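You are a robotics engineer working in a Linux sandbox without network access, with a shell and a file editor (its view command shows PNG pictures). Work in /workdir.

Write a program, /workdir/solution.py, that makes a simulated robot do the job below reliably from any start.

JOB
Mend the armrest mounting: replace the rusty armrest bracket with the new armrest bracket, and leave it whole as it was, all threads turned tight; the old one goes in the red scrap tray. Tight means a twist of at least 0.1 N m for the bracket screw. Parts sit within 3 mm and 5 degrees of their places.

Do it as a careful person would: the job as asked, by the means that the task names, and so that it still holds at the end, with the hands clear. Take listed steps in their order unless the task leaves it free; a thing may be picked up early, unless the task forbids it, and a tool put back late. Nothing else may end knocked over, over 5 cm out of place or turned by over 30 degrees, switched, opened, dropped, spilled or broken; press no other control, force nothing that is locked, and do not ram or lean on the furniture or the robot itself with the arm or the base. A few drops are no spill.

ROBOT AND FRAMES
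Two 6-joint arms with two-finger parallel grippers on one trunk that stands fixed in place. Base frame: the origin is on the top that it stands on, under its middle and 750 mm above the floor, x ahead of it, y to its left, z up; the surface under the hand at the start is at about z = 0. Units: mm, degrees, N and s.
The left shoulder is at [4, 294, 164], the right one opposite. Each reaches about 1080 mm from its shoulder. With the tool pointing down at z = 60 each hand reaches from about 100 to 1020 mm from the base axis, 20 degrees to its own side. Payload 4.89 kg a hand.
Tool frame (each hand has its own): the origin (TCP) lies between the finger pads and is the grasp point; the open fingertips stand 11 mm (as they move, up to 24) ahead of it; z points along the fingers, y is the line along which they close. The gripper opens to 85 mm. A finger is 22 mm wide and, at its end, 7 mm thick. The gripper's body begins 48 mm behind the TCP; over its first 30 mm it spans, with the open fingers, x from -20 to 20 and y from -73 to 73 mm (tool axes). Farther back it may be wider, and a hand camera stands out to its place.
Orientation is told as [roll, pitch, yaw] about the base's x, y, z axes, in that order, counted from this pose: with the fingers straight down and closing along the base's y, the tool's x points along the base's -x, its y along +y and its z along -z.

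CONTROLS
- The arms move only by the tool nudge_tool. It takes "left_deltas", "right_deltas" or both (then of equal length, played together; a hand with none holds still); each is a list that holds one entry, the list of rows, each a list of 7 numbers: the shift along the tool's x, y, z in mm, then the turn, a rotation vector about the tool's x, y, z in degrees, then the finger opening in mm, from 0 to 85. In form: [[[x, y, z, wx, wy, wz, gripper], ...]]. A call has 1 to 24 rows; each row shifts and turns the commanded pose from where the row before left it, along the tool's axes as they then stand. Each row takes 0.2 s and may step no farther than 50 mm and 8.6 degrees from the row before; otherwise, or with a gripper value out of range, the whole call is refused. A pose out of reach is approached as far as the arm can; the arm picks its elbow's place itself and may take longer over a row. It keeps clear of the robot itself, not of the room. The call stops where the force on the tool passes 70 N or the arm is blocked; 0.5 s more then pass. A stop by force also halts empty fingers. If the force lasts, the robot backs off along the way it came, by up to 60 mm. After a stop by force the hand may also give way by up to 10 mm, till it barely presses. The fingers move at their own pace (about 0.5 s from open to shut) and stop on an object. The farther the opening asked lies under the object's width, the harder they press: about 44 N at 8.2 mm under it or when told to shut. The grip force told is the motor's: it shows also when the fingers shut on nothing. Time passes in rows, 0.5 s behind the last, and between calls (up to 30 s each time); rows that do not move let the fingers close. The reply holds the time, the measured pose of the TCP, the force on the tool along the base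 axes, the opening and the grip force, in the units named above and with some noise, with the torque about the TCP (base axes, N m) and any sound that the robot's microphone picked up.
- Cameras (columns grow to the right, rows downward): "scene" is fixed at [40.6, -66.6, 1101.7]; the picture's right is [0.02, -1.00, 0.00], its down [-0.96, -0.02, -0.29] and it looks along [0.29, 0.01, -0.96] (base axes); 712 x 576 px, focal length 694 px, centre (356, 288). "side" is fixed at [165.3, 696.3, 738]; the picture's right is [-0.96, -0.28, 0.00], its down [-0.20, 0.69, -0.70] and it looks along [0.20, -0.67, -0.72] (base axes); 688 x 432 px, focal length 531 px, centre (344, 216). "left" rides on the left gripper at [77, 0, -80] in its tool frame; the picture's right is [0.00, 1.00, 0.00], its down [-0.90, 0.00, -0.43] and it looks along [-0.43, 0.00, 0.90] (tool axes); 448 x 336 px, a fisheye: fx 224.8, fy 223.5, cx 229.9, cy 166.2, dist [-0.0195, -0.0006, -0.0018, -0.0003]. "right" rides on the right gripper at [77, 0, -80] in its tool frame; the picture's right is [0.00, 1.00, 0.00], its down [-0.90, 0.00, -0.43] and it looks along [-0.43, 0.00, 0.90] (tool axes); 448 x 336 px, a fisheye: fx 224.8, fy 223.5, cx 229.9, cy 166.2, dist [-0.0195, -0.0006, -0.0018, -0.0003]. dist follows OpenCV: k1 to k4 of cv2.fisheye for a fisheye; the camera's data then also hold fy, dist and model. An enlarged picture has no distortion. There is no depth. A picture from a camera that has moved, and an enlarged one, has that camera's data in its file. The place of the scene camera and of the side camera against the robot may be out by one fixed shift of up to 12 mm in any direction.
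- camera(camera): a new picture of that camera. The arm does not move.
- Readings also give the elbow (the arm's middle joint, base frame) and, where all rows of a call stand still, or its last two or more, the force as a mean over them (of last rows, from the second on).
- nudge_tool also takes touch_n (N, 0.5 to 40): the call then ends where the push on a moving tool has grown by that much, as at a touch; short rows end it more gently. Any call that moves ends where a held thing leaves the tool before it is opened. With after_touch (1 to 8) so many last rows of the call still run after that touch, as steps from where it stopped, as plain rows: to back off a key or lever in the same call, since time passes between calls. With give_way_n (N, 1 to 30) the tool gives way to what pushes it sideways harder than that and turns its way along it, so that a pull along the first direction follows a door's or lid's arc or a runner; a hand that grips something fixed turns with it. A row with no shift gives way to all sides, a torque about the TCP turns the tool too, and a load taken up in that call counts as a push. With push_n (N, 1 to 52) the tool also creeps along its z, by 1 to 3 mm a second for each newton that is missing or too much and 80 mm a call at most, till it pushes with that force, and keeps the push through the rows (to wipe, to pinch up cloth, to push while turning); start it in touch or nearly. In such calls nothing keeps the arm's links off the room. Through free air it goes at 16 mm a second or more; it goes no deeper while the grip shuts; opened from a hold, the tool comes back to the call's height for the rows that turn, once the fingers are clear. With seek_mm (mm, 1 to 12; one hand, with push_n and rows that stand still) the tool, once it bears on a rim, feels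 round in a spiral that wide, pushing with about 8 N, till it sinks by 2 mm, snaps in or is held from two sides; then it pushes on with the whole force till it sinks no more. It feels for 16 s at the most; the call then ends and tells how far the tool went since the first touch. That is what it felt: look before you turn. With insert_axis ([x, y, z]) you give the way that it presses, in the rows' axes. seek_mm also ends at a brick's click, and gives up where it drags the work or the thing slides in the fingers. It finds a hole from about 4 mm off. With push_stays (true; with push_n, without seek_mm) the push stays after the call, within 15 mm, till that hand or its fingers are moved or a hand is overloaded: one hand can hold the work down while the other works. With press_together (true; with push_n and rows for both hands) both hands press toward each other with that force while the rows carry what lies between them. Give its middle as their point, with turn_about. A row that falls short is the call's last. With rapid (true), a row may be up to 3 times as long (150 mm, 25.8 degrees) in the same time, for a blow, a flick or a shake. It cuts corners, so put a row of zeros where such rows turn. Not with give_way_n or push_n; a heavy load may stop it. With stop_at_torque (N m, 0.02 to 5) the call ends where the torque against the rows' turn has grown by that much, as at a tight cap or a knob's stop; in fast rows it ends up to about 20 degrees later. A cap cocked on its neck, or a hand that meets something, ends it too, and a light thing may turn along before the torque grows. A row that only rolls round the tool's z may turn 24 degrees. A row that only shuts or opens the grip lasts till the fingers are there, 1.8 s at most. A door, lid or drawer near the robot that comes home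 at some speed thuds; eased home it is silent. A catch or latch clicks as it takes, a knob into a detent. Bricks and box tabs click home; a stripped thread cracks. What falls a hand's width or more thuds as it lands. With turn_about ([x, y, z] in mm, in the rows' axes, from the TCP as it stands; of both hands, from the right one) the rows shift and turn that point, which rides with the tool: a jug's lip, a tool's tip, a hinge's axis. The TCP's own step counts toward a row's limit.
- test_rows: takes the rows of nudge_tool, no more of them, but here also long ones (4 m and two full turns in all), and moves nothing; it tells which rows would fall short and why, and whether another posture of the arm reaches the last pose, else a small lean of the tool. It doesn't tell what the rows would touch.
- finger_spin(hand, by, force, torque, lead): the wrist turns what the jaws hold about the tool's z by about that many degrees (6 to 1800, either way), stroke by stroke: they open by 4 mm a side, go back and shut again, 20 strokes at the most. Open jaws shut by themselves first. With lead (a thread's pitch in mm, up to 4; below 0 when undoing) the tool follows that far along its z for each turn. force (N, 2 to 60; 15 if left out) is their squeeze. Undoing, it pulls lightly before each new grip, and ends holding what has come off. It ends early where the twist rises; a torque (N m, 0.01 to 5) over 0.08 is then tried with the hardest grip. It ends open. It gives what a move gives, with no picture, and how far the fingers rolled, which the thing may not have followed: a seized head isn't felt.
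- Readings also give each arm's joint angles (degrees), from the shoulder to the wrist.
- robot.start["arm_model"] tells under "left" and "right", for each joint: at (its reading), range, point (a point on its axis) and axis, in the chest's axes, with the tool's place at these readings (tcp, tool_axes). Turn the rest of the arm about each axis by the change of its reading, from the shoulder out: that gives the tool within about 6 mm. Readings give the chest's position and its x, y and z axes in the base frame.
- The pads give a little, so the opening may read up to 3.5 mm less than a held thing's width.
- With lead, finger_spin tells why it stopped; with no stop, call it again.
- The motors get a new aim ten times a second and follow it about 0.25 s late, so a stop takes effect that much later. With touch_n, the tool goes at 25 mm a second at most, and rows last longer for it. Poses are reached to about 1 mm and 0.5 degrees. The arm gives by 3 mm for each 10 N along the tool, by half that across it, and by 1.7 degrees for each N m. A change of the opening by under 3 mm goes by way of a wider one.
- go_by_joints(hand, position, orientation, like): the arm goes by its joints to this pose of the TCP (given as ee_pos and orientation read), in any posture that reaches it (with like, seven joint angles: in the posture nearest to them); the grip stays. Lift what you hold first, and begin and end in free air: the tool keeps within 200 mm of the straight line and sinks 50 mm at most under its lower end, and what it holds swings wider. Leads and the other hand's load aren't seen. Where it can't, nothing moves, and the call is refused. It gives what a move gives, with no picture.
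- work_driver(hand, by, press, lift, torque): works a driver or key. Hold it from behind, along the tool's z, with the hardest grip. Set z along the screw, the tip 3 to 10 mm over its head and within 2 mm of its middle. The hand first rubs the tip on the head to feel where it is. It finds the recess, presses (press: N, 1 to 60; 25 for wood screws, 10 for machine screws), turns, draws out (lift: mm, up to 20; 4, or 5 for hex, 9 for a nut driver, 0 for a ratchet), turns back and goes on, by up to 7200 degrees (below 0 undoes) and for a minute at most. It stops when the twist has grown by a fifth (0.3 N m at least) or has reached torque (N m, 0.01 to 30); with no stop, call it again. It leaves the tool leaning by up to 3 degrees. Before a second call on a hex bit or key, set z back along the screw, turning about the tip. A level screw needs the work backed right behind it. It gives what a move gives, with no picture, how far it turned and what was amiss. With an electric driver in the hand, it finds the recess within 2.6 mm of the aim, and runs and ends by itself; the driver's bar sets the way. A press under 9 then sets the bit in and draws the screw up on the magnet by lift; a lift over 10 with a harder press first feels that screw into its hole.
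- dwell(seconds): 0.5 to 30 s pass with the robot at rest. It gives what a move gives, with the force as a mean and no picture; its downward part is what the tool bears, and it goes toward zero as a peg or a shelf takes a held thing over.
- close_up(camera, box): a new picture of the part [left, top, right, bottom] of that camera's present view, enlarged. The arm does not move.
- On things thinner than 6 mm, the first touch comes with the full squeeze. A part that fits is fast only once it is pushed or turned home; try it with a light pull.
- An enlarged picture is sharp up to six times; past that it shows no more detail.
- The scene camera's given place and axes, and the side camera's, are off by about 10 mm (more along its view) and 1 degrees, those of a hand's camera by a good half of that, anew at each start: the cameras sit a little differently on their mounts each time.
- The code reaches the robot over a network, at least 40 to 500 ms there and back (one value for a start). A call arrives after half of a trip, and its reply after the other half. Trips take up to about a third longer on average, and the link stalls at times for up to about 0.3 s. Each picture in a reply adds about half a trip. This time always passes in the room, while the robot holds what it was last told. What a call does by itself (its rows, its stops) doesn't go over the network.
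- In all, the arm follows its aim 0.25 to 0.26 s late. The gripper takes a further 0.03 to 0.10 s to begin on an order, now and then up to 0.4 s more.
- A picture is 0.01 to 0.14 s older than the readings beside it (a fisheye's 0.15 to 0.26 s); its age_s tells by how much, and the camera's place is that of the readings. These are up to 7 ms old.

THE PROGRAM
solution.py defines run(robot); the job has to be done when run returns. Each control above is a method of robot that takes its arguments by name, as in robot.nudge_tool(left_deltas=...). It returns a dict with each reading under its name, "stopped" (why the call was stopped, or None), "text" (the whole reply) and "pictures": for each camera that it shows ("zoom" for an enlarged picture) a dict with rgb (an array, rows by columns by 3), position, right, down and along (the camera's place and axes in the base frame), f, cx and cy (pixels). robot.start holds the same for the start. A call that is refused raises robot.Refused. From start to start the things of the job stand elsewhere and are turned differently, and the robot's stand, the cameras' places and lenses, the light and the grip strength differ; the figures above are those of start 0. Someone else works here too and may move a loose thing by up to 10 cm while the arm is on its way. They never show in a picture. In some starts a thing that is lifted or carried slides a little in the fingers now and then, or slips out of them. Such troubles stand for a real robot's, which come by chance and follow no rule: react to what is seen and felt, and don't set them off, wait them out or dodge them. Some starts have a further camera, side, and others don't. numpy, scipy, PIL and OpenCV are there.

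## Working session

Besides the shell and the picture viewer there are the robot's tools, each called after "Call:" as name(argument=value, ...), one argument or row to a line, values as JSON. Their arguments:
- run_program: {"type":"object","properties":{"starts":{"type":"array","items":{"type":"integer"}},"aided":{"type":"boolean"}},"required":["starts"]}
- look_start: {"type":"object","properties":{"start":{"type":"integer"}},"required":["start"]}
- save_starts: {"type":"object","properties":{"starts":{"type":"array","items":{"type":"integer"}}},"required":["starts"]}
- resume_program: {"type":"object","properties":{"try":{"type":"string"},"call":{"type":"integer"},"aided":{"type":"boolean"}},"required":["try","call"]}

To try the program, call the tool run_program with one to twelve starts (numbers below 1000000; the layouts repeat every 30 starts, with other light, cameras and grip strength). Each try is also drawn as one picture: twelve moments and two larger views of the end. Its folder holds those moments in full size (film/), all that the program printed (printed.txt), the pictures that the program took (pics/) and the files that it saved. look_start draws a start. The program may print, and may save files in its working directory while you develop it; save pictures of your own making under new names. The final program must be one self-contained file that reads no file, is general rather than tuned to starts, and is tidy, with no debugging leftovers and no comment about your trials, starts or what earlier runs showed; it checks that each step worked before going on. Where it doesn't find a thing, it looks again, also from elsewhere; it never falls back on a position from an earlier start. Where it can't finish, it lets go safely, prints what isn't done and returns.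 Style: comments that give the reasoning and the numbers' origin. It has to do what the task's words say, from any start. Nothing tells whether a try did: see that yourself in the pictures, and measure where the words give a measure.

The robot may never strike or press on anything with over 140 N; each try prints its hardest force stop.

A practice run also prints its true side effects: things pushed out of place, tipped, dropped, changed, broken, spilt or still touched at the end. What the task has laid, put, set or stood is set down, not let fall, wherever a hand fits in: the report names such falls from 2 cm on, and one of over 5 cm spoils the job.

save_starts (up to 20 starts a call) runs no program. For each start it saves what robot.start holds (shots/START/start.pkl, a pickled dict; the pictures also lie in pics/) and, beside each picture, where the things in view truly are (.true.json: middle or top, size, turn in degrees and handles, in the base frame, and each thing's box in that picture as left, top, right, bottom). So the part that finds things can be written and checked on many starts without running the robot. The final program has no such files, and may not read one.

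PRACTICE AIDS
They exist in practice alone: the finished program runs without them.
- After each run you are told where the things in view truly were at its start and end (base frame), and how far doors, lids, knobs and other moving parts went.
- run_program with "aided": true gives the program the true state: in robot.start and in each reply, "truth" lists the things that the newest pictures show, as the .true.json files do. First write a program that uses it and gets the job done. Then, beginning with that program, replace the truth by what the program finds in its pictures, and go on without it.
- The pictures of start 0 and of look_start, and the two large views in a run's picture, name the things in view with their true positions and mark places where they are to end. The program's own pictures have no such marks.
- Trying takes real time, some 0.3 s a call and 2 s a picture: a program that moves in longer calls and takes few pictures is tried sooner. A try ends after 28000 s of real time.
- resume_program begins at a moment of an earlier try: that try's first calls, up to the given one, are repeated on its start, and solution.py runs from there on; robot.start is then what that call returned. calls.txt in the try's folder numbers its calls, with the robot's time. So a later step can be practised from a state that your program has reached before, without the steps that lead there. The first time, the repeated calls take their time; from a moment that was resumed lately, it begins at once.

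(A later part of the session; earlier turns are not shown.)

```bash
cd /workdir && cat src/f_job.py
```

```text
# ----------------------------------------------------------------------- the job

def socket_grasp(angle, yaw, y=SOCKET_Y):
    """A grasp at a bracket's socket, with the hand leant about the middle of what the pads hold."""
    return shift(0, y, 14.2 + abs(angle) / 7) @ turn(y=angle) @ turn(z=yaw) @ shift(z=12) @ DOWN


def stray_grasps(pose):
    """Hand poses that take a screw at this pose, the handiest first, each with its opening and the width that it holds.

    The first for a lying screw takes its head by the pads' corner, so that the shank sticks out, away from the camera.
    The first for one that stands on its head leans, so that leaning the other way lays it on its side.
    """
    head, middle, shank = apply(pose, [(0, 0, -2.5), (0, 0, -SCREW_LENGTH / 2), (0, 0, 3 - SCREW_LENGTH)])
    yaws = (0, -90, 90, -30, 30, -60, 60)
    # The hand's lean and its shift along the pads; the pads' lower corner stays over the ground.
    leans = [(0, 0), (0, -6), (0, 6), (25, -6), (-25, 6), (0, -9), (0, 9), (40, -7.5), (-40, 7.5), (55, -8.5)]
    if lean(pose) < 40:
        holds = [(head, yaw) for yaw in yaws]
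    elif lean(pose) > 140:
        holds, leans = [(shank, yaw) for yaw in yaws], [(-30, 0)] + leans
    else:
        along, leans = bearing(shank - head), leans[1::-1] + leans[2:]
        holds = [(head, along), (head, along + 180)] + [(middle, yaw) for yaw in (along + 90, along - 90, *yaws)]
    for (angle, aside), (point, yaw) in product(leans, holds):
        grasp = level(point, yaw) @ turn(y=angle) @ shift(aside, 0, fingertip(11) - 4) @ DOWN
        x, y, z = apply(inv(grasp) @ pose, SCREW.points).T
        inside = (abs(x) < 11) & (z < fingertip(11))
        width = 11 if np.mean(inside[SCREW.owner == 0]) > 0.2 else 6  # the head's, or the shank's
        if abs(wrap(yaw)) < 96 and grasp[0, 2] > -0.45:  # camera and wrist stay back from the leaflet ahead
            yield grasp @ shift(y=(y[inside].min() + y[inside].max()) / 2), np.ptp(y[inside]) + 9, width


# Grasps, as hand poses in the thing's frame, each with its opening and the width that it holds. The fingertips stop
# 2 to 3 mm over what lies under them. Near the arm's foot the hand has to lean out.
LEANS = (0, 10, 15, 20, 25)
COVER_GRASPS = [(shift(z=28) @ DOWN, 52, 32)]
DRIVER_GRASPS = [(shift(z=-19) @ DOWN @ turn(y=angle), 62, 42) for angle in LEANS]
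# A bracket's socket is 40 mm from its centre of mass, so the fingers close along that lever and the pads' faces bear it.
# They go round the socket or, where there is no room beside it, round its inner wall.
HOLDS = (SOCKET_Y, 46, 26), (SOCKET_Y - 11.5, 11, 3)
NEW_GRASPS = [(socket_grasp(angle, yaw, y), *sizes) for y, *sizes in HOLDS for angle in LEANS for yaw in (0, 180)]
# The rusty one is turned round on its way to the tray, so the hand begins turned.
RUSTY_GRASPS = [(socket_grasp(angle, yaw, y), *sizes) for y, *sizes in HOLDS for angle in LEANS for yaw in (180, 0)]
SCREW_GRASP = shift(z=18.6) @ DOWN
SCREW_SQUEEZE = 5.0  # the opening asked for on a head of 11 mm: about 30 N
SCREW_TIP = (0, 0, -SCREW_LENGTH)
# How a stray screw may rest: on its tip, on its head, or on the rims of both.
ATTITUDES = [np.eye(4), turn(x=180)] + [turn(z=yaw) @ turn(y=-75) for yaw in range(0, 360, 10)]
# What it may rest on: the table, the tray, the block, the bracket on its rest, the seat, the plate, the cover.
FLOORS = np.array([0, TRAY_FLOOR, BLOCK_HEIGHT, REST_Z, SEAT_Z, MOUNT_Z, SEAT_Z + COVER_HEIGHT])
# As far as the gripper's body can lean over the seat. A hole takes the 12 degrees that a lying screw then still leans.
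STAND_UP = turn(y=63) @ DOWN
COVER_PARK, SPARE_PLACE = shift(40, -110, -PLATE), shift(20, -195)  # free places on the seat, in the mount's frame
MEETING = level([420, 40, 449], 45)  # the driver's pose when the right hand comes to its bar
HANDOVER = level([420, 40, 350], 45) @ turn(y=55) @ DOWN  # the left hand, leant so that the right one comes level
RIGHT_PARK = level([480, -480, 400]) @ DOWN
LOOSE = HEAD_HEIGHT + THREAD  # the head's top over the plate, when the screw is not turned in
PARKED = SCREW_LENGTH - BLOCK_BORE  # the head's top over the block
TIGHT = 0.17  # N m: the 0.1 asked for, and a margin for the noise of two readings
UPRIGHT = 12.0  # the lean up to which a screw counts as upright; it is seen to about 5 degrees
RECESS = 2.0  # how deep the bit sits in a head


class Job(Handler):

    def __init__(self, robot):
        super().__init__(robot)
        self.helper = Arm(robot, 'right')
        self.helper_camera = Camera(self.helper)
        lying = [raised(LYING, z) for z in (SEAT_Z, 0)]
        self.mount = Thing('armrest mounting', COVERED, [MOUNT_Z])
        self.cover = Thing('cover', COVER, [SEAT_Z, MOUNT_Z + 8, 0], (-90, 90), sway=3, weight=1.0)
        self.rusty = Thing('rusty bracket', RUSTY, [MOUNT_Z] + lying, sway=3, weight=4.6, faces=FACES)
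        self.new = Thing('new bracket', NEW, [REST_Z] + lying, sway=3, weight=4.6, faces=FACES)
        self.block = Thing('screw block', BLOCK, [BLOCK_HEIGHT], (-180, 0))
        self.tray = Thing('red tray', TRAY, [TRAY_Z], (-90, 90))
        self.driver = Thing('electric driver', DRIVER, [DRIVER_Z], (-45, 45), sway=1.5, weight=3.2)
        self.stand = Thing("driver's stand", STAND, [STAND_Z], (-90, 90))
        self.screws = [Thing('screw', SCREW, [SEAT_Z]) for _ in SCREW_HOLES]
        # For each screw that stands in a hole: the thing with the hole, and the head's pose in its frame.
        self.homes = {screw: (self.mount, shift(x, 0, HEAD_HEIGHT)) for screw, x in zip(self.screws, SCREW_HOLES)}
        self.threaded = set(self.screws)  # the screws that may have been turned in
        self.missed = None  # a screw that the bit has not found in its hole
        self.way = None  # whether the driver's bar was last seen set to drive in

    def screens(self):
        screens = [(SCREW, base.pose @ head) for base, head in self.homes.values() if base.pose is not None]
        return screens + ([(BARE, self.mount.pose)] if self.mount.shape in (RUSTY, NEW) else [])

    def obstacles(self, but=None):
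        things = self.mount, self.block, self.cover, self.new, self.rusty
        bodies = [(thing.shape, thing.pose) for thing in things if thing is not but and thing.pose is not None]
        bodies += self.screens() + [(SEAT, self.mount.pose), (RIM, self.tray.pose)]
        return [(solid, pose) for shape, pose in bodies for solid in shape.solids]

    def admits(self, pose):
        """The bracket on the seat's other side, 310 mm from the mount, only looks like the new one."""
        return self.mount.pose is None or norm(between(self.mount.pose, pose)[:2] - [0, -310]) > 30

    def reaches(self, goal):
        """Also keeps wrist and forearm, which feel no touch, clear of the new bracket and of both drivers."""
        line = self.arm.wrist_line(goal)
        if line[0, 2] < REST_Z + SOCKET_TOP + 45:
            return False
        if self.driver.pose is not None:
            outside = np.abs(apply(inv(self.driver.pose), line) - [40, 0, -113]) - [61, 21, 113]
            if np.any(norm(np.maximum(outside, 0), axis=1) < np.linspace(45, 75, len(line))):  # the forearm is thicker
                return False
        return super().reaches(goal)

    def steps(self):
        """The steps in their order: what each does, its method and that method's arguments."""
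        yield 'the things found', self.get_bearings
        yield 'the cover taken off', self.cover_off
        for k, screw in enumerate(self.screws):
            yield f'screw {k + 1} undone', self.drive, screw, False
        yield 'the driver put back', self.return_driver
        for k, screw in enumerate(self.screws):
            yield f'screw {k + 1} taken out', self.move_screw, screw, self.block, shift(BLOCK_HOLES[k]), PARKED
        yield 'the rusty bracket in the tray', self.scrap_rusty
        yield 'the new bracket on the pins', self.fit_new
        for k, screw in reversed(list(enumerate(self.screws))):
            yield f'screw {k + 1} put in', self.move_screw, screw, self.mount, shift(SCREW_HOLES[k]), LOOSE
        for k, screw in enumerate(self.screws):
            yield f'screw {k + 1} driven tight', self.tighten, screw, shift(SCREW_HOLES[k])
        yield 'the driver put back', self.return_driver
        yield 'the cover put on', self.cover_on

    def give_up(self):
        """Sets down what is still held, by touch, and takes the hand clear."""
        try:
            if self.check_hold() and self.load is self.driver:
                self.persist(self.return_driver, tries=2)
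        except Unfinished:
            pass
        try:
            if self.check_hold():
                x, y = (self.mount.pose @ SPARE_PLACE)[:2, 3]
                self.go(level([x, y, self.height()]) @ DOWN)
                self.let_down()
            self.arm.move(at_height(self.arm.aim, max(300, self.arm.aim[2, 3])))
        except Trouble as trouble:
            print('the hand could not be taken clear:', trouble)

    # ------------------------------------------------------------ looking round

    def get_bearings(self):
        self.arm.opening = 60
        self.arm.move(at_height(self.arm.aim, 420))
        self.helper.move(at_height(self.helper.aim, RIGHT_PARK[2, 3]), RIGHT_PARK)
        if not self.camera.mount.any():
            self.calibrate()
        # Everything is found before anything is undone, and while the hand is empty and its view free.
        things = self.mount, self.new, self.tray, self.driver
        for picture in self.wide_looks(LOOKOUTS):
            for thing in things:
                if thing.pose is None:
                    thing.pose = self.sight(thing, picture)
            if all(thing.pose is not None for thing in things):
                return
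        raise Trouble('not seen: ' + ', '.join(thing.name for thing in things if thing.pose is None))

    def calibrate(self):
        """Learns how the camera sits on the hand, from looks at the block from several sides."""
        middle = self.survey(self.block, 250)[:3, 3]
        views = []
        # Yaw, pitch, distance and side step. The side steps lead away from the leaflet behind the block.
        for yaw, pitch, distance, side in ((0, 0, 190, 0), (-80, 0, 210, -45), (-80, -20, 240, 0), (0, 20, 230, 50),
                                           (80, 0, 210, 45), (80, -20, 300, 0), (0, 0, 330, 0)):
            goal = self.camera.vantage(middle, distance, yaw, 25, pitch) @ shift(y=side)
            if self.arm.reaches(goal, 0):
                self.arm.move(*self.arm.route(goal, 0))
                picture = self.camera.take(middle, 78)
                pose = locate(BLOCK, picture, [self.block.pose @ turn(z=a) for a in range(-6, 7, 2)], 28,
                              [3, 3, 10, 0, 0, 3])
                views += [(picture, pose)] if pose is not None else []
        if len(views) < 5:
            raise Trouble('too few looks showed the screw block')
        mount, self.block.pose, share = calibrate(BLOCK, *zip(*views), BLOCK_HEIGHT)
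        if share < 0.6:
            raise Trouble('the looks at the screw block do not agree')
        self.camera.mount = mount

    # ---------------------------------------------------------------- the cover

    def beside(self, seat, offset):
        """A vantage for find(): the load is held at this offset from its seat, and leaves the view free."""
        return lambda pose: pose @ shift(*offset) @ seat @ inv(self.grip)

    def cover_off(self):
        if self.cover.pose is None:
            self.cover.pose = self.survey(self.mount)
        if not self.load:
            self.pick(self.cover, COVER_GRASPS, 40)
            self.lift(30)
        self.set_down(self.mount.pose @ COVER_PARK, 0, 8)
        self.mount.shape = RUSTY

    def cover_on(self):
        arm = self.arm
        if not self.load:
            self.pick(self.cover, COVER_GRASPS, 40)
            self.lift(30)
        mount = self.find(self.mount, self.beside(np.eye(4), (60, -65, 70)))
        self.inspect()  # here, over the dark seat: over the bracket, its edges would pass for the cover's
        self.go(raised(mount, PIN_TOP + 12) @ inv(self.grip))
        arm.move(raised(mount, PIN_TOP + 6) @ inv(self.grip), pace=5)
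        # The cover fits its pins closely, and is fast once it has snapped onto them.
        arm.sound = ''
        self.lower(self.grip[:3, 3], mount[:3, 3], PIN_TOP, 4, 4)
        if 'snap' not in arm.sound:
            arm.nudge([arm.aim] * 4, push_n=15, seek_mm=3)
        if not self.check_hold() or (arm.pose @ self.grip)[2, 3] > mount[2, 3] + 5:
            raise Trouble('the cover has not gone onto its pins')
        self.release(mount)
        if 'snap' not in arm.sound:
            self.press(raised(mount, COVER_HEIGHT))
        miss = between(mount, self.survey(self.cover, 180))
        if norm(miss[:3]) > 3 or norm(miss[3:]) > 3 or 'snap' not in arm.sound:
            raise Trouble('the cover has not snapped into its place')

    def press(self, top):
        """Presses on a place with the shut fingers. What is pressed may stand as high as the pins."""
        arm = self.arm
        arm.opening = 0
        self.go(raised(top, fingertip(0) + PIN_TOP + 15) @ DOWN)
        arm.move(raised(top, fingertip(0) - 4) @ DOWN, pace=3, touch=5)
        arm.nudge([arm.aim] * 8, push_n=30)
        arm.rise(40)
        arm.fingers(60)

    # ------------------------------------------------------------- the brackets

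    def take_bracket(self, thing, grasps):
        """Sees to it that a bracket hangs face up in the fingers."""
        for _ in range(3):
            if not self.load:
                self.pick(thing, grasps, 45)
                self.lift(max(35, REST_Z + 40 - thing.pose[2, 3]))
                # Near the arm's foot the shoulder's housing overhangs the plate's end, so the bracket is drawn out.
                if norm(thing.pose[:2, 3] - self.arm.foot) < 300:
                    self.arm.move(shift(max(0, 240 - thing.pose[0, 3])) @ self.arm.aim, pace=15)
            if lean(DOWN @ self.grip) < 90:
                return
            self.turn_over()
        raise Trouble(f'the {thing.name} has not come face up')

    def turn_over(self):
        """The right hand takes a bracket that is held face down by its socket's free end, and lays it on the seat."""
        arm, helper, thing = self.arm, self.helper, self.load
        self.go(level(HANDOVER[:3, 3], heading(HANDOVER)) @ DOWN)
        arm.move(HANDOVER)
        self.inspect()
        held = arm.pose @ self.grip
        grasp = min((socket_grasp(angle, yaw) for angle in (45, -45) for yaw in (0, 180)),
                    key=lambda grasp: norm(between(HANDOVER @ turn(y=-135), held @ grasp)[3:]))
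        places = [self.mount.pose @ SPARE_PLACE @ shift(0, -10, -PLATE) @ turn(z=yaw) @ shift(y=-25) @ LYING
                  for yaw in (0, 180)]
        place = min(places, key=lambda place: abs(heading(place @ grasp)))
< truncated lines 263-384 >
..._in(hole, head[2, 3])
            if seen is not None:
                return seen
        del self.homes[screw]
        return None

    def take_screw(self, screw):
        """Sees to it that the screw hangs upright in the fingers."""
        if self.load and self.attempt >= 2:  # it sits badly, so it is better taken anew
            self.lay_out()
        for _ in range(5):
            seen = None if self.load else self.at_home(screw)
            if seen is not None:
                if lean(seen) > UPRIGHT:  # fingers that shut along its lean stand it up
                    screw.pose = screw.pose @ turn(z=bearing(seen[:3, 2]) % 180 - 90)
                    self.arm.opening = 26
                self.seize(screw, screw.pose @ SCREW_GRASP, 11, SCREW_SQUEEZE)
                self.lift(22)
                del self.homes[screw]
            elif not self.load:
                self.recover(screw)
            if lean(DOWN @ self.grip) < 20:
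                return
            if lean(STAND_UP @ self.grip) < 22 and apply(self.grip, SCREW_TIP)[0] < -16:  # 5 mm past the pads
                self.stand_up(screw)
            else:
                self.lay_out()
        raise Trouble('the screw has not come upright')

    def insert(self, hole, height, attitude):
        """Stands the screw that is held in a hole, with its head at this height."""
        depth = SCREW_LENGTH - height
        self.set_down(raised(hole, -depth) @ attitude @ shift(z=SCREW_LENGTH), depth, depth - 2.5, SCREW_TIP, force=3)

    def move_screw(self, screw, base, hole, height):
        self.take_screw(screw)
        self.threaded.discard(screw)
        place = self.over_hole(base, hole)
        self.insert(place, height, np.eye(4))
        self.homes[screw] = base, raised(hole, height)
        seen = self.screw_in(place, height)
        seen = self.at_home(screw) if seen is None else seen
        if seen is None:
            raise Trouble('the screw does not stand in its hole')
        if base is self.mount and lean(seen) > UPRIGHT:
            raise Trouble("the screw leans, so it has missed its thread's mouth")

    # ------------------------------------------------- a screw that has got away

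    def brass_spots(self, screw):
        """Places where wide looks from two sides agree on a speck of brass that is none of the other screws."""
        others = np.array([pose[:3, 3] for shape, pose in self.screens() if shape is SCREW]).reshape(-1, 3)
        mirrors = NEW.solids[2:] if self.mount.shape is NEW else NEW.solids

        def telling(eye, sight):
            """Wood mirrored in the new bracket looks like brass, but on the seat its plate may hold the screw."""
            ray = apply(inv(self.new.pose), eye + np.outer(np.arange(350, 700, 2), sight))
            mirrored = any(solid.holds(ray, 2).any() for solid in mirrors)
            return not mirrored and all(norm(np.cross(others - eye, sight), axis=1) > 9)

        near = screw.pose[:2, 3] + [(0, 0), (0, 120), (-90, -60), (80, 60), (0, 240)]
        drivers, earlier = apply(self.driver.pose, [40, 0, 0])[:2], []
        for picture in self.wide_looks([*near, *LOOKOUTS], 220):
            size = 11 * picture.focal / (picture.eye[2] - SEAT_Z / 2)
            lines = [(picture.eye, sight) for sight in picture.specks(size, 9) if telling(picture.eye, sight)]
            for line, other in product(lines, earlier):
                if norm(np.cross(line[1], other[1])) > 0.12:  # else the crossing tells no height
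                    spot, miss = crossing([line, other])
                    # A close look needs 200 mm of room from the drivers, whose yellow also passes for brass.
                    if miss < 2 and -12 < spot[2] < MOUNT_Z + SOCKET_TOP + 15 and norm(spot[:2] - drivers) > 200:
                        yield spot
            earlier += lines

    def close_looks(self, spot):
        """Pictures of a spot from three sides, as far apart as a free view allows; slanting, if it is overhung."""
        def free(goal, spare):
            eye = (goal @ self.camera.offset)[:3, 3]
            point = spot + 6 * UP + spare * unit((eye - spot) * [1, 1, 0])
            hidden = any(solid.hides(*apply(inv(pose), [point, eye])) for solid, pose in self.obstacles())
            return not hidden and eye[0] < max(spot[0] + 5, self.block.pose[0, 3] + 70)  # farther on is the leaflet

        # The hand's pitch, the distance that this needs, and how much of the spot may be hidden.
        for pitch, farther, spare in ((0, 0, 0), (15, 40, 0), (15, 40, 14)):
            goals = [self.camera.vantage(spot, max(230, 240 - spot[2]) + farther, yaw, 27, pitch)
                     for yaw in range(-150, 91, 15)]
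            goals = [goal for goal in goals if free(goal, spare)]
            if len(goals) >= 5:
                break
        for goal in [goals[1], goals[len(goals) // 2], goals[-2]] if len(goals) >= 5 else []:
            if self.reaches(goal):
                self.go(goal)
                yield self.camera.take(spot, 24)

    def find_stray(self, screw):
        self.arm.opening, tried = 60, []
        for spot in self.brass_spots(screw):
            if any(norm(spot - other) < 12 for other in tried):
                continue
            tried.append(spot)
            pictures = list(self.close_looks(spot))
            guesses = [shift(*spot) @ attitude @ shift(z=SCREW_LENGTH / 2) for attitude in ATTITUDES]
            pose = match_brass(SCREW, pictures, guesses, 15) if pictures else None
            # A mirror image rests on nothing.
            if pose is not None and np.abs(apply(pose, SCREW.points)[:, 2].min() - FLOORS).min() < 3.5:
                return pose
        raise Unfinished('a screw is lost')

    def recover(self, screw):
        """Finds a stray screw and picks it up as it stands or lies, by a grasp that has room."""
        def drawbacks(choice):
            return self.clashes(screw, *choice[:2]) + 10 * screw.failures(choice[0], 20)

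        arm, screw.pose = self.arm, self.find_stray(screw)
        for grasp, opening, width in sorted(stray_grasps(screw.pose), key=drawbacks):
            ready = grasp @ shift(z=-RUN_IN)
            over = at_height(ready, max(ready[2, 3], self.height() + 20))
            if self.reaches(grasp) and self.reaches(over):
                screw.fumbles.append(grasp)
                arm.opening = opening
                self.go(over)
                if arm.move(ready, pace=5, touch=12):
                    raise Trouble('the hand met something on the way to the screw')
                if lean(screw.pose) < 1:  # a screw that is round has no heading of its own
                    screw.pose = level(screw.pose[:3, 3], heading(grasp))
                self.seize(screw, grasp, width, width - 6.0)
                arm.move(grasp @ shift(z=-15), pace=3)
                arm.move(ready, pace=10)
                screw.fumbles.clear()
                return
        raise Unfinished('a screw lies out of reach')

    def lay_out(self):
        """Lays the screw that is held in the middle of the seat: on its side, its tip away from the robot."""
        def drawbacks(hand):
            tip = -(hand @ self.grip)[:3, 2]
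            return round(3 * abs(tip[2] + 0.1)), tip[0] < 0.7 * norm(tip[:2])

        # Within these leans the gripper's body and its camera stay over the parked cover.
        arm, place = self.arm, raised(self.mount.pose @ SPARE_PLACE, 50)[:3, 3]
        hands = [level(place, yaw) @ turn(y=angle) @ DOWN
                 for angle in (0, 25, -25, 50) for yaw in sorted(range(-150, 121, 30), key=abs)]
        hand = self.reachable(sorted(hands, key=drawbacks))
        self.go(hand)
        arm.move(raised(hand, -35), pace=2, touch=3)
        arm.fingers(self.width + SCREW_PLAY)
        self.load.pose, self.load = arm.pose @ self.grip, None
        arm.rise(50)

    def stand_up(self, screw):
        """Stands a screw that is held lying in a free hole of the bracket.

        The hand leans over, camera up and away from the shoulder, so that the wrist stays high.
        """
        taken = [head[0, 3] for base, head in self.homes.values() if base is self.mount]
        hole = shift(next(x for x in SCREW_HOLES if x not in taken))
        place = self.over_hole(self.mount, hole)
        self.arm.rise(90, pace=30)
        hand = self.reachable(raised(place, 20) @ turn(z=yaw) @ STAND_UP @ shift(z=-20)
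                              for yaw in (-90, -70, -110, -45))
        held = hand @ self.grip
        self.insert(place, LOOSE, shift(*-held[:3, 3]) @ held)
        self.homes[screw] = self.mount, raised(hole, LOOSE)
        self.arm.rise(90, pace=30)

    # --------------------------------------------------------------- the driver

    def take_driver(self):
        if not self.load:
            self.pick(self.driver, DRIVER_GRASPS, 65)
            x, y, _ = apply(self.driver.pose, [0, 0, STAND_Z - DRIVER_Z])
            self.stand.pose = level([x, y, STAND_Z], heading(self.driver.pose))
            self.lift(DRIVER_Z - 20)

    def return_driver(self):
        self.take_driver()
        seat = shift(z=DRIVER_Z - STAND_Z)
        self.go(raised(self.stand.pose @ seat, DRIVER_Z - 20) @ inv(self.grip))
        stand = self.find(self.stand, self.beside(seat, (12, 0, STAND_BORE + 30)))
        self.set_down(stand @ seat, STAND_BORE, 8, (0, 0, -DRIVER_LENGTH), force=6)

    def set_bar(self, inward):
        """The right hand pushes the driver's bar across: with its green end in, it drives in."""
        helper = self.helper
        self.go(MEETING @ inv(self.grip))
        self.inspect()
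        # The open fingers come level round the bar, 3 mm under its middle to stay clear of the body.
        fork = self.arm.pose @ self.grip @ shift(z=-BAR_DEPTH - 3) @ turn(y=-80) @ DOWN
        ready = fork @ shift(z=-120)
        helper.move(shift(60, -60, 0) @ ready, ready)

        def drives_in():
            picture = self.helper_camera.take(fork[:3, 3], 45)
            red, green = (np.sum(picture.likeness(picture.rgb, colour) > 0.75) for colour in (RED, GREEN))
            return bool(red > green)

        self.way = drives_in()
        if self.way != inward:
            helper.move(fork, pace=20)
            helper.move(fork @ shift(y=-21 if inward else 21), pace=1.5, touch=8)
            helper.move(fork, ready, pace=20)
            self.way = drives_in()
        helper.move(shift(60, -60, 0) @ ready, RIGHT_PARK)
        if self.way != inward:
            raise Trouble("the driver's bar has not gone across")

    def tighten(self, screw, hole):
        if screw is self.missed:
            if self.load is self.driver:
                self.return_driver()
            self.move_screw(screw, self.mount, hole, LOOSE)
            self.missed = None
        self.drive(screw, True)

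    def drive(self, screw, inward):
        """Sets the bit in a screw's recess and presses, which starts the motor, till the screw moves no more."""
        self.take_driver()
        if self.way != inward:
            self.set_bar(inward)
        arm, head = self.arm, self.homes[screw][1]
        seat = head @ shift(z=DRIVER_LENGTH)
        mount = self.find(self.mount, self.beside(seat, (55, 0, 25)))
        self.go(raised(mount @ seat, 12) @ inv(self.grip))
        self.inspect()
        arm.move(raised(mount @ seat, 7) @ inv(self.grip), pace=5)
        # The driver's swing between the pads is what the camera tells least well, so a miss is made up along x.
        for aside in (0, -3, 3):
            if self.run_screw(screw, shift(aside) @ mount, inward):
                return
        raise Trouble('the screw has not followed the driver')

    def run_screw(self, screw, mount, inward):
        """One go with the driver. Tells whether the screw has ended where it should."""
        arm, head = self.arm, self.homes[screw][1]
        tip, top = apply(self.grip, [0, 0, -DRIVER_LENGTH]), (mount @ head)[:3, 3]

        def standing():
            """How far the screw stands out of its thread, if the bit is in its recess."""
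            return apply(arm.pose, tip)[2] + RECESS - mount[2, 3] - HEAD_HEIGHT

        arm.bring(tip, top + 3 * UP, pace=3)
        self.homes[screw] = self.mount, at_height(head, LOOSE)  # as high as it may stand from now on
        touched = arm.bring(tip, top - (head[2, 3] + 5) * UP, pace=1, touch=3)
        before = standing()
        if not touched or before < (-THREAD if screw in self.threaded else THREAD) / 2:
            self.missed = screw if inward else None
            raise Trouble('the bit met no screw')
        self.threaded.add(screw)
        stopped = self.drive_in() if inward else self.drive_out()
        after = standing()
        arm.rise(15, pace=5)
        # A bit that rides on the head's rim also stands high, but it does not rise.
        out = after > (THREAD / 2 if after > before + 2.5 else THREAD - 1)
        if not (after < THREAD / 3 if inward else out):
            return False
        if not stopped:
            raise Trouble('the screw is not felt to be ' + ('tight' if inward else 'free'))
        self.homes[screw] = self.mount, at_height(head, HEAD_HEIGHT if inward else LOOSE)
        return True

    def drive_out(self):
        """Keeps a steady push while the screw rises. Tells whether it has ceased to rise."""
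        arm, heights = self.arm, []
        for _ in range(6):
            arm.nudge([arm.aim] * 20, push_n=12, insert_axis=[float(c) for c in -arm.aim[2, :3]])
            heights.append(arm.pose[2, 3])
            if len(heights) > 1 and abs(heights[-1] - heights[-2]) < 0.6:
                return True
        return False

    def drive_in(self):
        """Follows the screw down a millimetre at a time. Tells whether the wrist has felt it come tight.

        The motor runs from a push of 7 N on and the arm gives, so the screw sets the pace. Once it is
        home, the twist leaps to about 0.5 N m and lifts the bit out of the recess, over and over.
        To push on would only hammer the driver up in the fingers.
        """
        arm = self.arm
        idle_force, idle_torque, stalls = arm.force[2], arm.torque[2], 0
        for _ in range(20):
            pace = 0 if arm.force[2] - idle_force > 11.5 else 0.25
            arm.nudge([raised(arm.aim, -pace * row) for row in (1, 2, 3, 4)])
            stalls += pace == 0
            if arm.torque[2] - idle_torque > TIGHT:
                return True
            if stalls == 3:
                break
        return False


def run(robot):
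    job = Job(robot)
    steps = list(job.steps())
    for done, (words, action, *arguments) in enumerate(steps):
        try:
            job.persist(action, *arguments)
        except Unfinished as reason:
            print('stopped:', reason)
            print('not done:', '; '.join(step[0] for step in steps[done:]))
            job.give_up()
            return
        print('done:', words)
    job.arm.move(at_height(job.arm.aim, 300))
```

```bash
cd /workdir && cat src/e_handler.py
```

```text
# ------------------------------------------------- finding, taking, setting down

class Thing:
    """A thing of the job and its last known pose.

    rests: the heights and tilts at which it may lie. yaws: its headings that look different.
    sway: how far it may lean from these. weight: in N, as the wrist feels it. faces: which may be up after a fall.
    """

    def __init__(self, name, shape, rests, yaws=(-180, 180), sway=0.0, weight=0.0, faces=FACES[:1]):
        self.name, self.shape, self.yaws, self.sway, self.weight, self.faces = name, shape, yaws, sway, weight, faces
        self.rests = [shift(z=rest) if np.isscalar(rest) else rest for rest in rests]
        self.pose = None
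        self.fallen = False  # whether it has ever slipped out of the fingers
        self.lost = False  # whether `pose` only tells over which place that was
        self.fumbles = []  # the grasps at it that have failed since it was last held

    def guesses(self, place):
        """Every way in which it may lie at a place, so finely turned that its ends are within 3 mm."""
        reach = norm(self.shape.points[:, :2], axis=1).max()
        return [level([*place, 0], yaw) @ rest for rest in self.rests
                for yaw in np.arange(*self.yaws, min(6, np.degrees(6 / reach)))]

    def tumbles(self, guess, eye):
        """How it may have landed, on the table, the rest or the seat, if from `eye` it looks like `guess`."""
        sight = (eye - guess[:3, 3]) / (eye[2] - guess[2, 3])
        poses = [level(guess[:3, 3], heading(guess) + yaw) @ tilt @ face
                 for face, tilt, yaw in product(self.faces, tilts(12, 24, 36), range(-12, 13, 4))]
        return [shift(*(floor - apply(pose, self.shape.points)[:, 2].min()) * sight) @ pose
                for pose in poses for floor in (0, TRAY_Z, SEAT_Z)]

    def failures(self, grasp, within):
        """How many of the failed grasps were like this one, `within` so many mm and degrees."""
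        return sum(norm(between(grasp, old)) < within for old in self.fumbles)

    def lookouts(self):
        """The places over which to look for it: its last one, then ever farther off."""
        if self.pose is None:
            return LOOKOUTS
        last = self.pose[:2, 3]
        return [last] + sorted(LOOKOUTS, key=lambda place: norm(last - place))


# Places over which the camera looks round: the arm's half of the table, then its rim.
LOOKOUTS = ((330, 180), (330, -30), (285, 450), (460, 100), (200, 100), (460, 400), (460, -150), (250, -200))
# Where a load feels for its seat, round the place that was seen. The holes leave about 1.2 mm of play.
FEELERS = 1.5 * np.array([(0, 0, 0), (1, 0, 0), (-1, 0, 0), (0, 1, 0), (0, -1, 0), (2, 0, 0), (-2, 0, 0)])
RUN_IN = 75.0  # so far the hand may come along its fingers, which leads in under the bracket's socket
SCREW_PLAY = 8  # how much wider than a screw the fingers open; in the block it has close neighbours


class Handler:
    """The left arm with its camera."""

    def __init__(self, robot):
        self.arm = Arm(robot, 'left')
        self.camera = Camera(self.arm)
        self.load = None  # the thing in the fingers,
        self.grip = None  # its pose in the tool frame,
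        self.width = 0.0  # and its width between them
        self.attempt = 0  # how often the present step has failed

    def screens(self):
        """Shapes and poses of things that hide parts of others."""
        return []

    def obstacles(self, but=None):
        """The solids of all things but this one, each with the pose of its thing."""
        return []

    def admits(self, pose):
        """Whether a thing of the job can lie at this pose."""
        return True

    def reaches(self, goal):
        return self.arm.reaches(goal, self.height())

    def height(self):
        """The TCP's height at which hand and load pass 12 mm over the highest part of the work."""
        depth = apply(self.grip, self.load.shape.points)[:, 2].max() if self.load else 0
        return MOUNT_Z + SOCKET_TOP + 12 + max(depth + 12, 28)

    def go(self, goal):
        if norm(goal[:2, 3] - self.arm.aim[:2, 3]) < 25 and norm(between(self.arm.aim, goal)[3:]) < 15:
            self.arm.move(goal, pace=20)
        else:
            self.arm.move(*self.arm.route(goal, self.height()), pace=30 if self.load else 45)

    def reachable(self, goals):
        """The first of these hand poses that the arm gets to."""
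        for goal in goals:
            if self.reaches(goal):
                return goal
        raise Trouble('it is out of reach')

    def look(self, points, margin):
        picture = self.camera.take(points, margin)
        for shape, pose in self.screens():
            picture.behind(shape, pose)
        return picture.behind(self.load.shape, self.arm.pose @ self.grip) if self.load else picture

    def free_view(self):
        """The slant of the middle of the view, between the picture's edge and the fingertips or their load."""
        return -6.0 if self.load else 8.0

    def wide_looks(self, places, radius=330):
        """Wide pictures from high over these places, or from as near as the arm gets."""
        for place in places:
            # Hand and load stay 300 mm up, over the drivers and the leaflet.
            over = self.camera.vantage([*place, 0], max(505, self.height() + 270), slant=self.free_view())
            for side in ((0, 0), (60, 0), (0, 60), (120, 0), (0, 120), (180, 0), (-60, 180)):
                if self.reaches(shift(*side) @ over):
                    self.go(shift(*side) @ over)
                    yield self.look([*place, 0], radius)
                    break

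    def sight(self, thing, picture):
        """The pose of a thing in the wide picture just taken, or None.

        The leaflet shows look-alikes, so a find counts only if most of it is in view and an enlarged
        picture bears it out.
        """
        depth = picture.eye[2] - thing.rests[0][2, 3]
        middle = picture.eye[:2] + [depth * np.tan(np.radians(self.free_view())), 0]
        found = []
        for pose, _ in search(thing.shape, picture, thing.guesses(middle), 0.6 * depth, 4, apart=True):
            found += search(thing.shape, picture, thing.guesses(pose[:2, 3]), 25, 1)
        for guess, score in sorted((hit for hit in found if self.admits(hit[0])), key=lambda hit: -hit[1])[:3]:
            if score > 0.3 and np.mean(picture.sees(apply(guess, thing.shape.points))) > 0.75:
                pose = self.measure(thing, guess, 0.6, thing.tumbles(guess, picture.eye) if thing.fallen else ())
                if pose is not None and self.admits(pose):
                    return pose
        return None

    def whereabouts(self, thing):
        """Poses at which to look for a thing: its last one, then what wide looks show, ever farther off."""
        if thing.pose is not None and not thing.lost:
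            yield thing.pose
        for picture in self.wide_looks(thing.lookouts()):
            pose = self.sight(thing, picture)
            if pose is not None:
                yield pose

    def measure(self, thing, guess, least=0.5, others=()):
        """The thing's pose from an enlarged picture, or None if it is not within 16 mm of `guess` or of `others`."""
        picture = self.look(apply(guess, thing.shape.points), 16)
        # A thing's known height tells its distance better than its size does, but only to a calibrated camera.
        doubt = [3, 3, 3 * (len(thing.rests) > 1) if self.camera.mount.any() else 8, thing.sway, thing.sway, 3]
        guesses = [guess @ turn(z=yaw) for yaw in (0, -2, 2, -4, 4, -6, 6)] + list(others)
        pose = locate(thing.shape, picture, guesses, 16, doubt, least)
        if pose is None or not thing.fallen:
            return pose
        return max((fit(thing.shape, picture, pose @ face, doubt) for face in thing.faces), key=lambda hit: hit[1])[0]

    def find(self, thing, vantage):
        """Measures where a thing is now, from the hand pose that `vantage` gives for it."""
        for guess in self.whereabouts(thing):
            try:
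                goal = vantage(guess)
            except Trouble:
                continue
            self.go(goal)
            pose = self.measure(thing, guess)
            if pose is not None:
                thing.pose, thing.lost = pose, False
                return pose
        raise Unfinished(f'the {thing.name} was not found within reach')

    def survey(self, thing, distance=200.0):
        """Finds a thing from straight above."""
        def vantage(pose):
            return self.reachable(self.camera.vantage(pose[:3, 3], distance, 0, slant) for slant in (18, 5, -8))
        return self.find(thing, vantage)

    def clashes(self, thing, grasp, opening):
        """How many points of the hand would meet other things that are known, on its way to a grasp."""
        way = [raised(grasp @ shift(z=-off), up) for off, up in ((0, 3), (25, 0), (50, 0), (RUN_IN, 0), (RUN_IN, 35))]
        points = np.vstack([apply(pose, hand_points(round(opening))) for pose in way])
        return sum(np.sum(solid.holds(apply(inv(pose), points), 1.0)) for solid, pose in self.obstacles(thing))

    def pick(self, thing, grasps, hover):
        """Finds a thing and grips it by the first of `grasps` that is within reach and has the fewest drawbacks."""
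        def drawbacks(choice):
            """No room, and failures with the pads on the same faces; then, that this very grasp has failed twice."""
            grasp, opening, _ = choice
            alike = sum(abs(between(grasp, old)[1]) < 5 for old in thing.fumbles)
            return (self.clashes(thing, grasp, opening) > 0) + alike, thing.failures(grasp, 4) // 2

        def choose(pose):
            upper = min((pose @ face for face in thing.faces), key=lean)
            for grasp, opening, width in sorted(((upper @ grasp, *sizes) for grasp, *sizes in grasps), key=drawbacks):
                self.arm.opening = opening
                if self.reaches(grasp):
                    return grasp, width
            raise Trouble(f'the {thing.name} is out of reach')

        grasp, width = choose(self.find(thing, lambda guess: raised(choose(guess)[0], hover)))
        thing.fumbles.append(grasp)
        self.go(raised(grasp, hover))
        self.seize(thing, grasp, width)
        thing.fumbles.clear()

    def seize(self, thing, grasp, width, opening=0.0):
        """Comes to a grasp along the fingers, feeling its way, and shuts them."""
        arm, self.width = self.arm, width
        stages = (30, 5, 12), (10, 5, 12), (0, 3, 8)  # how far off, mm a row, N
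        if any(arm.move(grasp @ shift(z=-off), pace=pace, touch=force) for off, pace, force in stages):
            if between(arm.pose, grasp)[2] > 2:
                raise Trouble(f'the fingers met something on the way to the {thing.name}')
            arm.rise(0.8)  # fingertips that scrape as they shut would cock what they take
        arm.fingers(opening)
        if not max(width - 4, opening + 1) < arm.gap < width + 7:
            raise Trouble(f'the fingers shut to {arm.gap:.0f} mm, not on the {thing.name}')
        # The fingers bring the thing into their middle.
        self.grip = shift(y=-between(arm.pose, grasp)[1]) @ inv(arm.pose) @ thing.pose
        self.load, self.width = thing, max(width, arm.gap)

    def lift(self, by):
        """Draws the load straight up, at first gently. If it is caught, it is set down again and let go."""
        arm, start, thing = self.arm, self.arm.aim, self.load
        arm.move(raised(start, 15), pace=3, touch=25)
        arm.nudge([arm.aim] * 3)
        if -arm.force[2] > thing.weight + 3.5:  # 5 N are enough to lift the seat's edge
            arm.move(start, pace=2)
            self.let_down()
            raise Trouble(f'the {thing.name} does not come free')
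        arm.rise(by - 15, pace=15)

    def let_down(self):
        """Lowers the load by touch onto whatever is under it, and lets go."""
        arm = self.arm
        lowest = apply(arm.aim @ self.grip, self.load.shape.points)[:, 2].min()
        arm.move(raised(arm.aim, -lowest - 5), pace=3, touch=4)
        self.release(arm.pose @ self.grip)

    def check_hold(self):
        """Notes it if the load has slipped out. Tells whether something is held."""
        if self.load and self.arm.gap < max(self.width - 5, self.arm.opening + 1):
            thing, last, self.load = self.load, self.arm.pose @ self.grip, None
            thing.fallen, thing.lost = True, norm(last[:2, 3] - thing.pose[:2, 3]) > 20  # else it is back where it was
            if thing.lost:
                thing.pose = level([*last[:2, 3], 0], heading(last)) @ thing.rests[0]
        return self.load is not None

    def inspect(self):
        """Measures how the load sits in the fingers."""
        name, tool = self.load.name, self.arm.pose
        if not self.check_hold():
            raise Trouble(f'the {name} has slipped out')
        pose = self.see_load(tool @ self.grip, tool @ shift(z=fingertip(self.width) - 4))
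        if pose is None:
            raise Trouble(f'the {name} does not show in the fingers as it should')
        self.grip = inv(tool) @ pose

    def see_load(self, last, pads):
        """The load's pose. From its last one it can only have slid or swung between the pads."""
        guesses = [pads @ shift(z=slide) @ turn(y=swing) @ inv(pads) @ last
                   for slide in (0, 4, -4, 8, -8, 12) for swing in sorted(range(-12, 17, 2), key=abs)]
        picture = self.camera.take(apply(last, self.load.shape.points), 14)
        pose = locate(self.load.shape, picture, guesses, 12, [3] * 6)
        if pose is None:
            return None
        # Seen along its length, one edge may have taken the next for its own: finer fits from nearby swings undo that.
        return max((fit(self.load.shape, picture, pads @ turn(y=swing) @ inv(pads) @ pose, [3] * 6, (2, 3, 4, 4))
                    for swing in (0, -1.5, 1.5, -3, 3)), key=lambda result: result[1])[0]

    def set_down(self, goal, entry, slack, point=(0, 0, 0), force=4.0):
        """Lowers the load to the pose `goal` by touch and lets go.

        entry: how far over the goal it can first meet something. slack: by how much it may stop short.
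        point: the point of the load whose place matters most.
        """
        arm = self.arm
        self.go(raised(goal, entry + 12) @ inv(self.grip))
        self.inspect()
        arm.move(raised(goal, entry + 6) @ inv(self.grip), pace=5)
        held, place, short = apply(self.grip, point), apply(goal, point), entry
        for aside in FEELERS:
            short = self.lower(held, place + aside, short, slack, force)
            if short < slack:
                return self.release(goal)
            arm.rise(2.5, pace=3)
        raise Trouble(f'the {self.load.name} stopped {short:.1f} mm short of its place')

    def lower(self, held, place, entry, slack, force):
        """Lowers a point of the tool frame toward a place till it touches; tells how far over it that is.

        The hand strays in a long move, so it goes in short ones till the load is well past `entry`.
        """
        height = entry + 3
        self.arm.bring(held, place + height * UP, pace=3)
        while height > -slack:
            fall = 7 if height > entry - 15 else 20
            height -= fall
            if self.arm.bring(held, place + height * UP, pace=fall / 5.9, touch=force):
                return apply(self.arm.pose, held)[2] - place[2]
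        raise Trouble(f'the {self.load.name} met nothing where it was to go')

    def play(self):
        """How much wider than their load the fingers open."""
        return SCREW_PLAY if self.width < 20 else 14

    def release(self, pose):
        """Lets go of the load, which lies at `pose`, and rises till the fingertips are clear of it."""
        top = apply(pose, self.load.shape.points)[:, 2].max()
        self.load.pose, self.load = pose, None
        self.arm.fingers(self.width + self.play())
        self.arm.move(at_height(self.arm.aim, top + 55), pace=12)

    def persist(self, action, *arguments, tries=9):
        """Does a step, and begins it again after a trouble."""
        for self.attempt in range(tries):
            try:
                return action(*arguments)
            except Trouble as trouble:
                print('trouble:', trouble)
                last = trouble
                self.back_off()
        raise Unfinished(last)

    def back_off(self):
        try:
            if self.check_hold():
                self.lift(30)
            else:
                self.arm.fingers(max(self.arm.gap, self.width + self.play()))
                self.arm.move(self.arm.aim @ shift(z=-60), pace=10)
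        except Trouble:
            self.check_hold()
```

```bash
cd /workdir && sed -n 248,390p src/f_job.py
```

```text
            self.turn_over()
        raise Trouble(f'the {thing.name} has not come face up')

    def turn_over(self):
        """The right hand takes a bracket that is held face down by its socket's free end, and lays it on the seat."""
        arm, helper, thing = self.arm, self.helper, self.load
        self.go(level(HANDOVER[:3, 3], heading(HANDOVER)) @ DOWN)
        arm.move(HANDOVER)
        self.inspect()
        held = arm.pose @ self.grip
        grasp = min((socket_grasp(angle, yaw) for angle in (45, -45) for yaw in (0, 180)),
                    key=lambda grasp: norm(between(HANDOVER @ turn(y=-135), held @ grasp)[3:]))
        places = [self.mount.pose @ SPARE_PLACE @ shift(0, -10, -PLATE) @ turn(z=yaw) @ shift(y=-25) @ LYING
                  for yaw in (0, 180)]
        place = min(places, key=lambda place: abs(heading(place @ grasp)))
        ready, helper.opening = held @ grasp @ shift(z=-100), 46
        helper.move(shift(60, -60, 0) @ ready, ready)
        try:
            helper.move(held @ grasp, pace=5, touch=8)
            helper.fingers(0)
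            if not 22 < helper.gap < 33:
                raise Trouble(f'the right hand has not got hold of the {thing.name}')
            arm.fingers(self.width + self.play())
            thing.pose, self.load = place, None
            arm.move(arm.aim @ shift(z=-60), level(HANDOVER[:3, 3] + [0, 130, 60]) @ DOWN, pace=20)
            helper.move(at_height(place @ grasp, HANDOVER[2, 3]), raised(place @ grasp, 40), pace=25)
            helper.move(raised(place @ grasp, -5), pace=2, touch=6)
        finally:
            helper.fingers(46)
            helper.move(helper.aim @ shift(z=-100), pace=15)
            helper.opening = 85
            helper.move(at_height(helper.aim, RIGHT_PARK[2, 3]), RIGHT_PARK)

    def scrap_rusty(self):
        if self.rusty.pose is None:
            self.rusty.pose = self.mount.pose
        self.take_bracket(self.rusty, RUSTY_GRASPS)
        self.mount.shape = BARE

        def side(tray):
            """The turn that puts the socket, and so the hand, on the side away from the driver."""
            return 180 * ((inv(tray) @ self.driver.pose)[1, 3] > 0)

        def vantage(tray):
            # From this high the bracket stays over the driver's top, and leaves the view free under the camera.
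            goal = self.camera.vantage(tray[:3, 3], 340, heading(tray @ inv(self.grip)) + side(tray), 0)
            return self.reachable(shift(out) @ goal for out in (0, 50, 100, 150))

        tray = self.find(self.tray, vantage)
        self.inspect()
        # Held level, the bracket keeps the wrist over the driver's top. Near the arm's foot the hand has to lean out.
        seats = [tray @ turn(y=tilt) @ turn(z=side(tray)) @ shift(y=-25) for tilt in (0, 4, 8, 12, 16)]
        seats = [raised(seat, TRAY_FLOOR - apply(seat, RUSTY.points)[:, 2].min()) for seat in seats]
        goal = shift(8) @ self.reachable(shift(-8) @ seat @ inv(self.grip) for seat in seats)
        self.set_down(goal @ self.grip, TRAY_Z, 8)
        self.arm.rise(150, pace=45)
        inside = between(self.survey(self.tray, 340), self.survey(self.rusty, 340))
        if abs(inside[0]) > 30 or abs(inside[1]) > 50:
            raise Trouble('the rusty bracket is not in the tray')

    def fit_new(self):
        def vantage(mount):
            # The plate hangs beside the fingers, and leaves the view free under the camera.
            return self.camera.vantage(mount[:3, 3], 215, heading(mount @ inv(self.grip)), 1.5)

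        if not (self.load or self.new.lost) and norm(between(self.mount.pose, self.new.pose)[:2]) < 12:
            self.press(self.mount.pose @ shift(y=-12))  # it was let go on the pins, and may hang there cocked
            if self.on_pins():
                return
        self.take_bracket(self.new, NEW_GRASPS)
        self.go(at_height(vantage(self.mount.pose), self.height()))  # carried low, it has less far to fall
        self.set_down(self.find(self.mount, vantage), PIN_TOP + PLATE, 4, force=6)
        if not self.on_pins():
            raise Trouble('the new bracket is not in its place')

    def on_pins(self):
        """Whether the new bracket lies in its place. If so, it stands for the mount from now on."""
        pose = self.survey(self.new)
        miss = between(self.mount.pose, pose)
        if norm(miss[:3]) > 2.5 or norm(miss[3:]) > 3:
            return False
        self.mount.shape, self.mount.pose = NEW, at_height(level(pose[:3, 3], heading(pose)), MOUNT_Z)
        return True

    # --------------------------------------------------------------- the screws

    def over_hole(self, base, hole):
        """Brings the fingers over a hole, and gives the hole's pose as seen from there."""
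        def vantage(pose):
            # The fingers hide what lies ahead of them, so they stand past the thing's middle.
            x, y, z = (pose @ hole)[:3, 3]
            return level([max(x, pose[0, 3] + 30), y, z + 65]) @ DOWN
        return level((self.find(base, vantage) @ hole)[:3, 3])

    def screw_in(self, hole, height):
        """The pose of the screw that stands in this hole, upright or leaning, with its head at this height, or None."""
        pivot = raised(hole, -3)
        guesses = [pivot @ tilt @ shift(z=height + 3) for tilt in tilts(7, 14, 21, 29, 37)]
        pose = locate(SCREW, self.camera.take(guesses[0][:3, 3], 14), guesses, 5, [1, 1, 0, 3, 3, 0], 0.66)
        return pose if pose is not None and norm(apply(pose, [0, 0, -height - 3]) - pivot[:3, 3]) < 2.5 else None

    def see_load(self, last, pads):
        if self.load.shape is not SCREW:
            return super().see_load(last, pads)
        # A screw is too small for its size to tell its distance, so its depth in the fingers is kept.
        picture, head = self.camera.take(apply(last, SCREW.points), 6), shift(z=-HEAD_HEIGHT / 2)

        def support(result):
            """A tilt that hides the shank behind the head has fewer edges to match, so their share would mislead."""
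            return Edges(picture, SCREW, result[0], 0.1).support(result[0])

        def best(guesses, radius, count, doubt):
            starts = [last] + [hit for hit, _ in search(SCREW, picture, guesses, radius, count)]
            return max((fit(SCREW, picture, start, [1, 1, 0, doubt, doubt, 0]) for start in starts), key=support)

        result = best([last], 2.5, 3, 1.5)
        if result[1] < 0.72:
            tilted = best([last @ head @ tilt @ inv(head) for tilt in tilts(8, 16, 24, 32, 40)], 6, 12, 4)
            result = tilted if support(tilted) > 1.2 * support(result) else result
        pose, share = result
        if share < 0.55:
            return None
        # The tip is seen to about 2 mm, no better than the grip tells it, so only a clear change counts.
        moved = norm(apply(pose - last, SCREW_TIP)) > 3 or lean(inv(last) @ pose) > 8
        return pose if moved else last

    def at_home(self, screw):
        """The pose of a screw that stands in the hole in which it was left. Else None, and it counts as strayed."""
        if screw not in self.homes:
            return None
        base, head = self.homes[screw]
        self.arm.opening = 11 + SCREW_PLAY
        for yaw in (0, -35):
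            hole = self.over_hole(base, at_height(head, 0))
            screw.pose = raised(hole, head[2, 3])
            self.go(raised(hole, 50) @ turn(z=yaw) @ DOWN)
            seen = self.screw_in(hole, head[2, 3])
            if seen is not None:
                return seen
        del self.homes[screw]
        return None

    def take_screw(self, screw):
```

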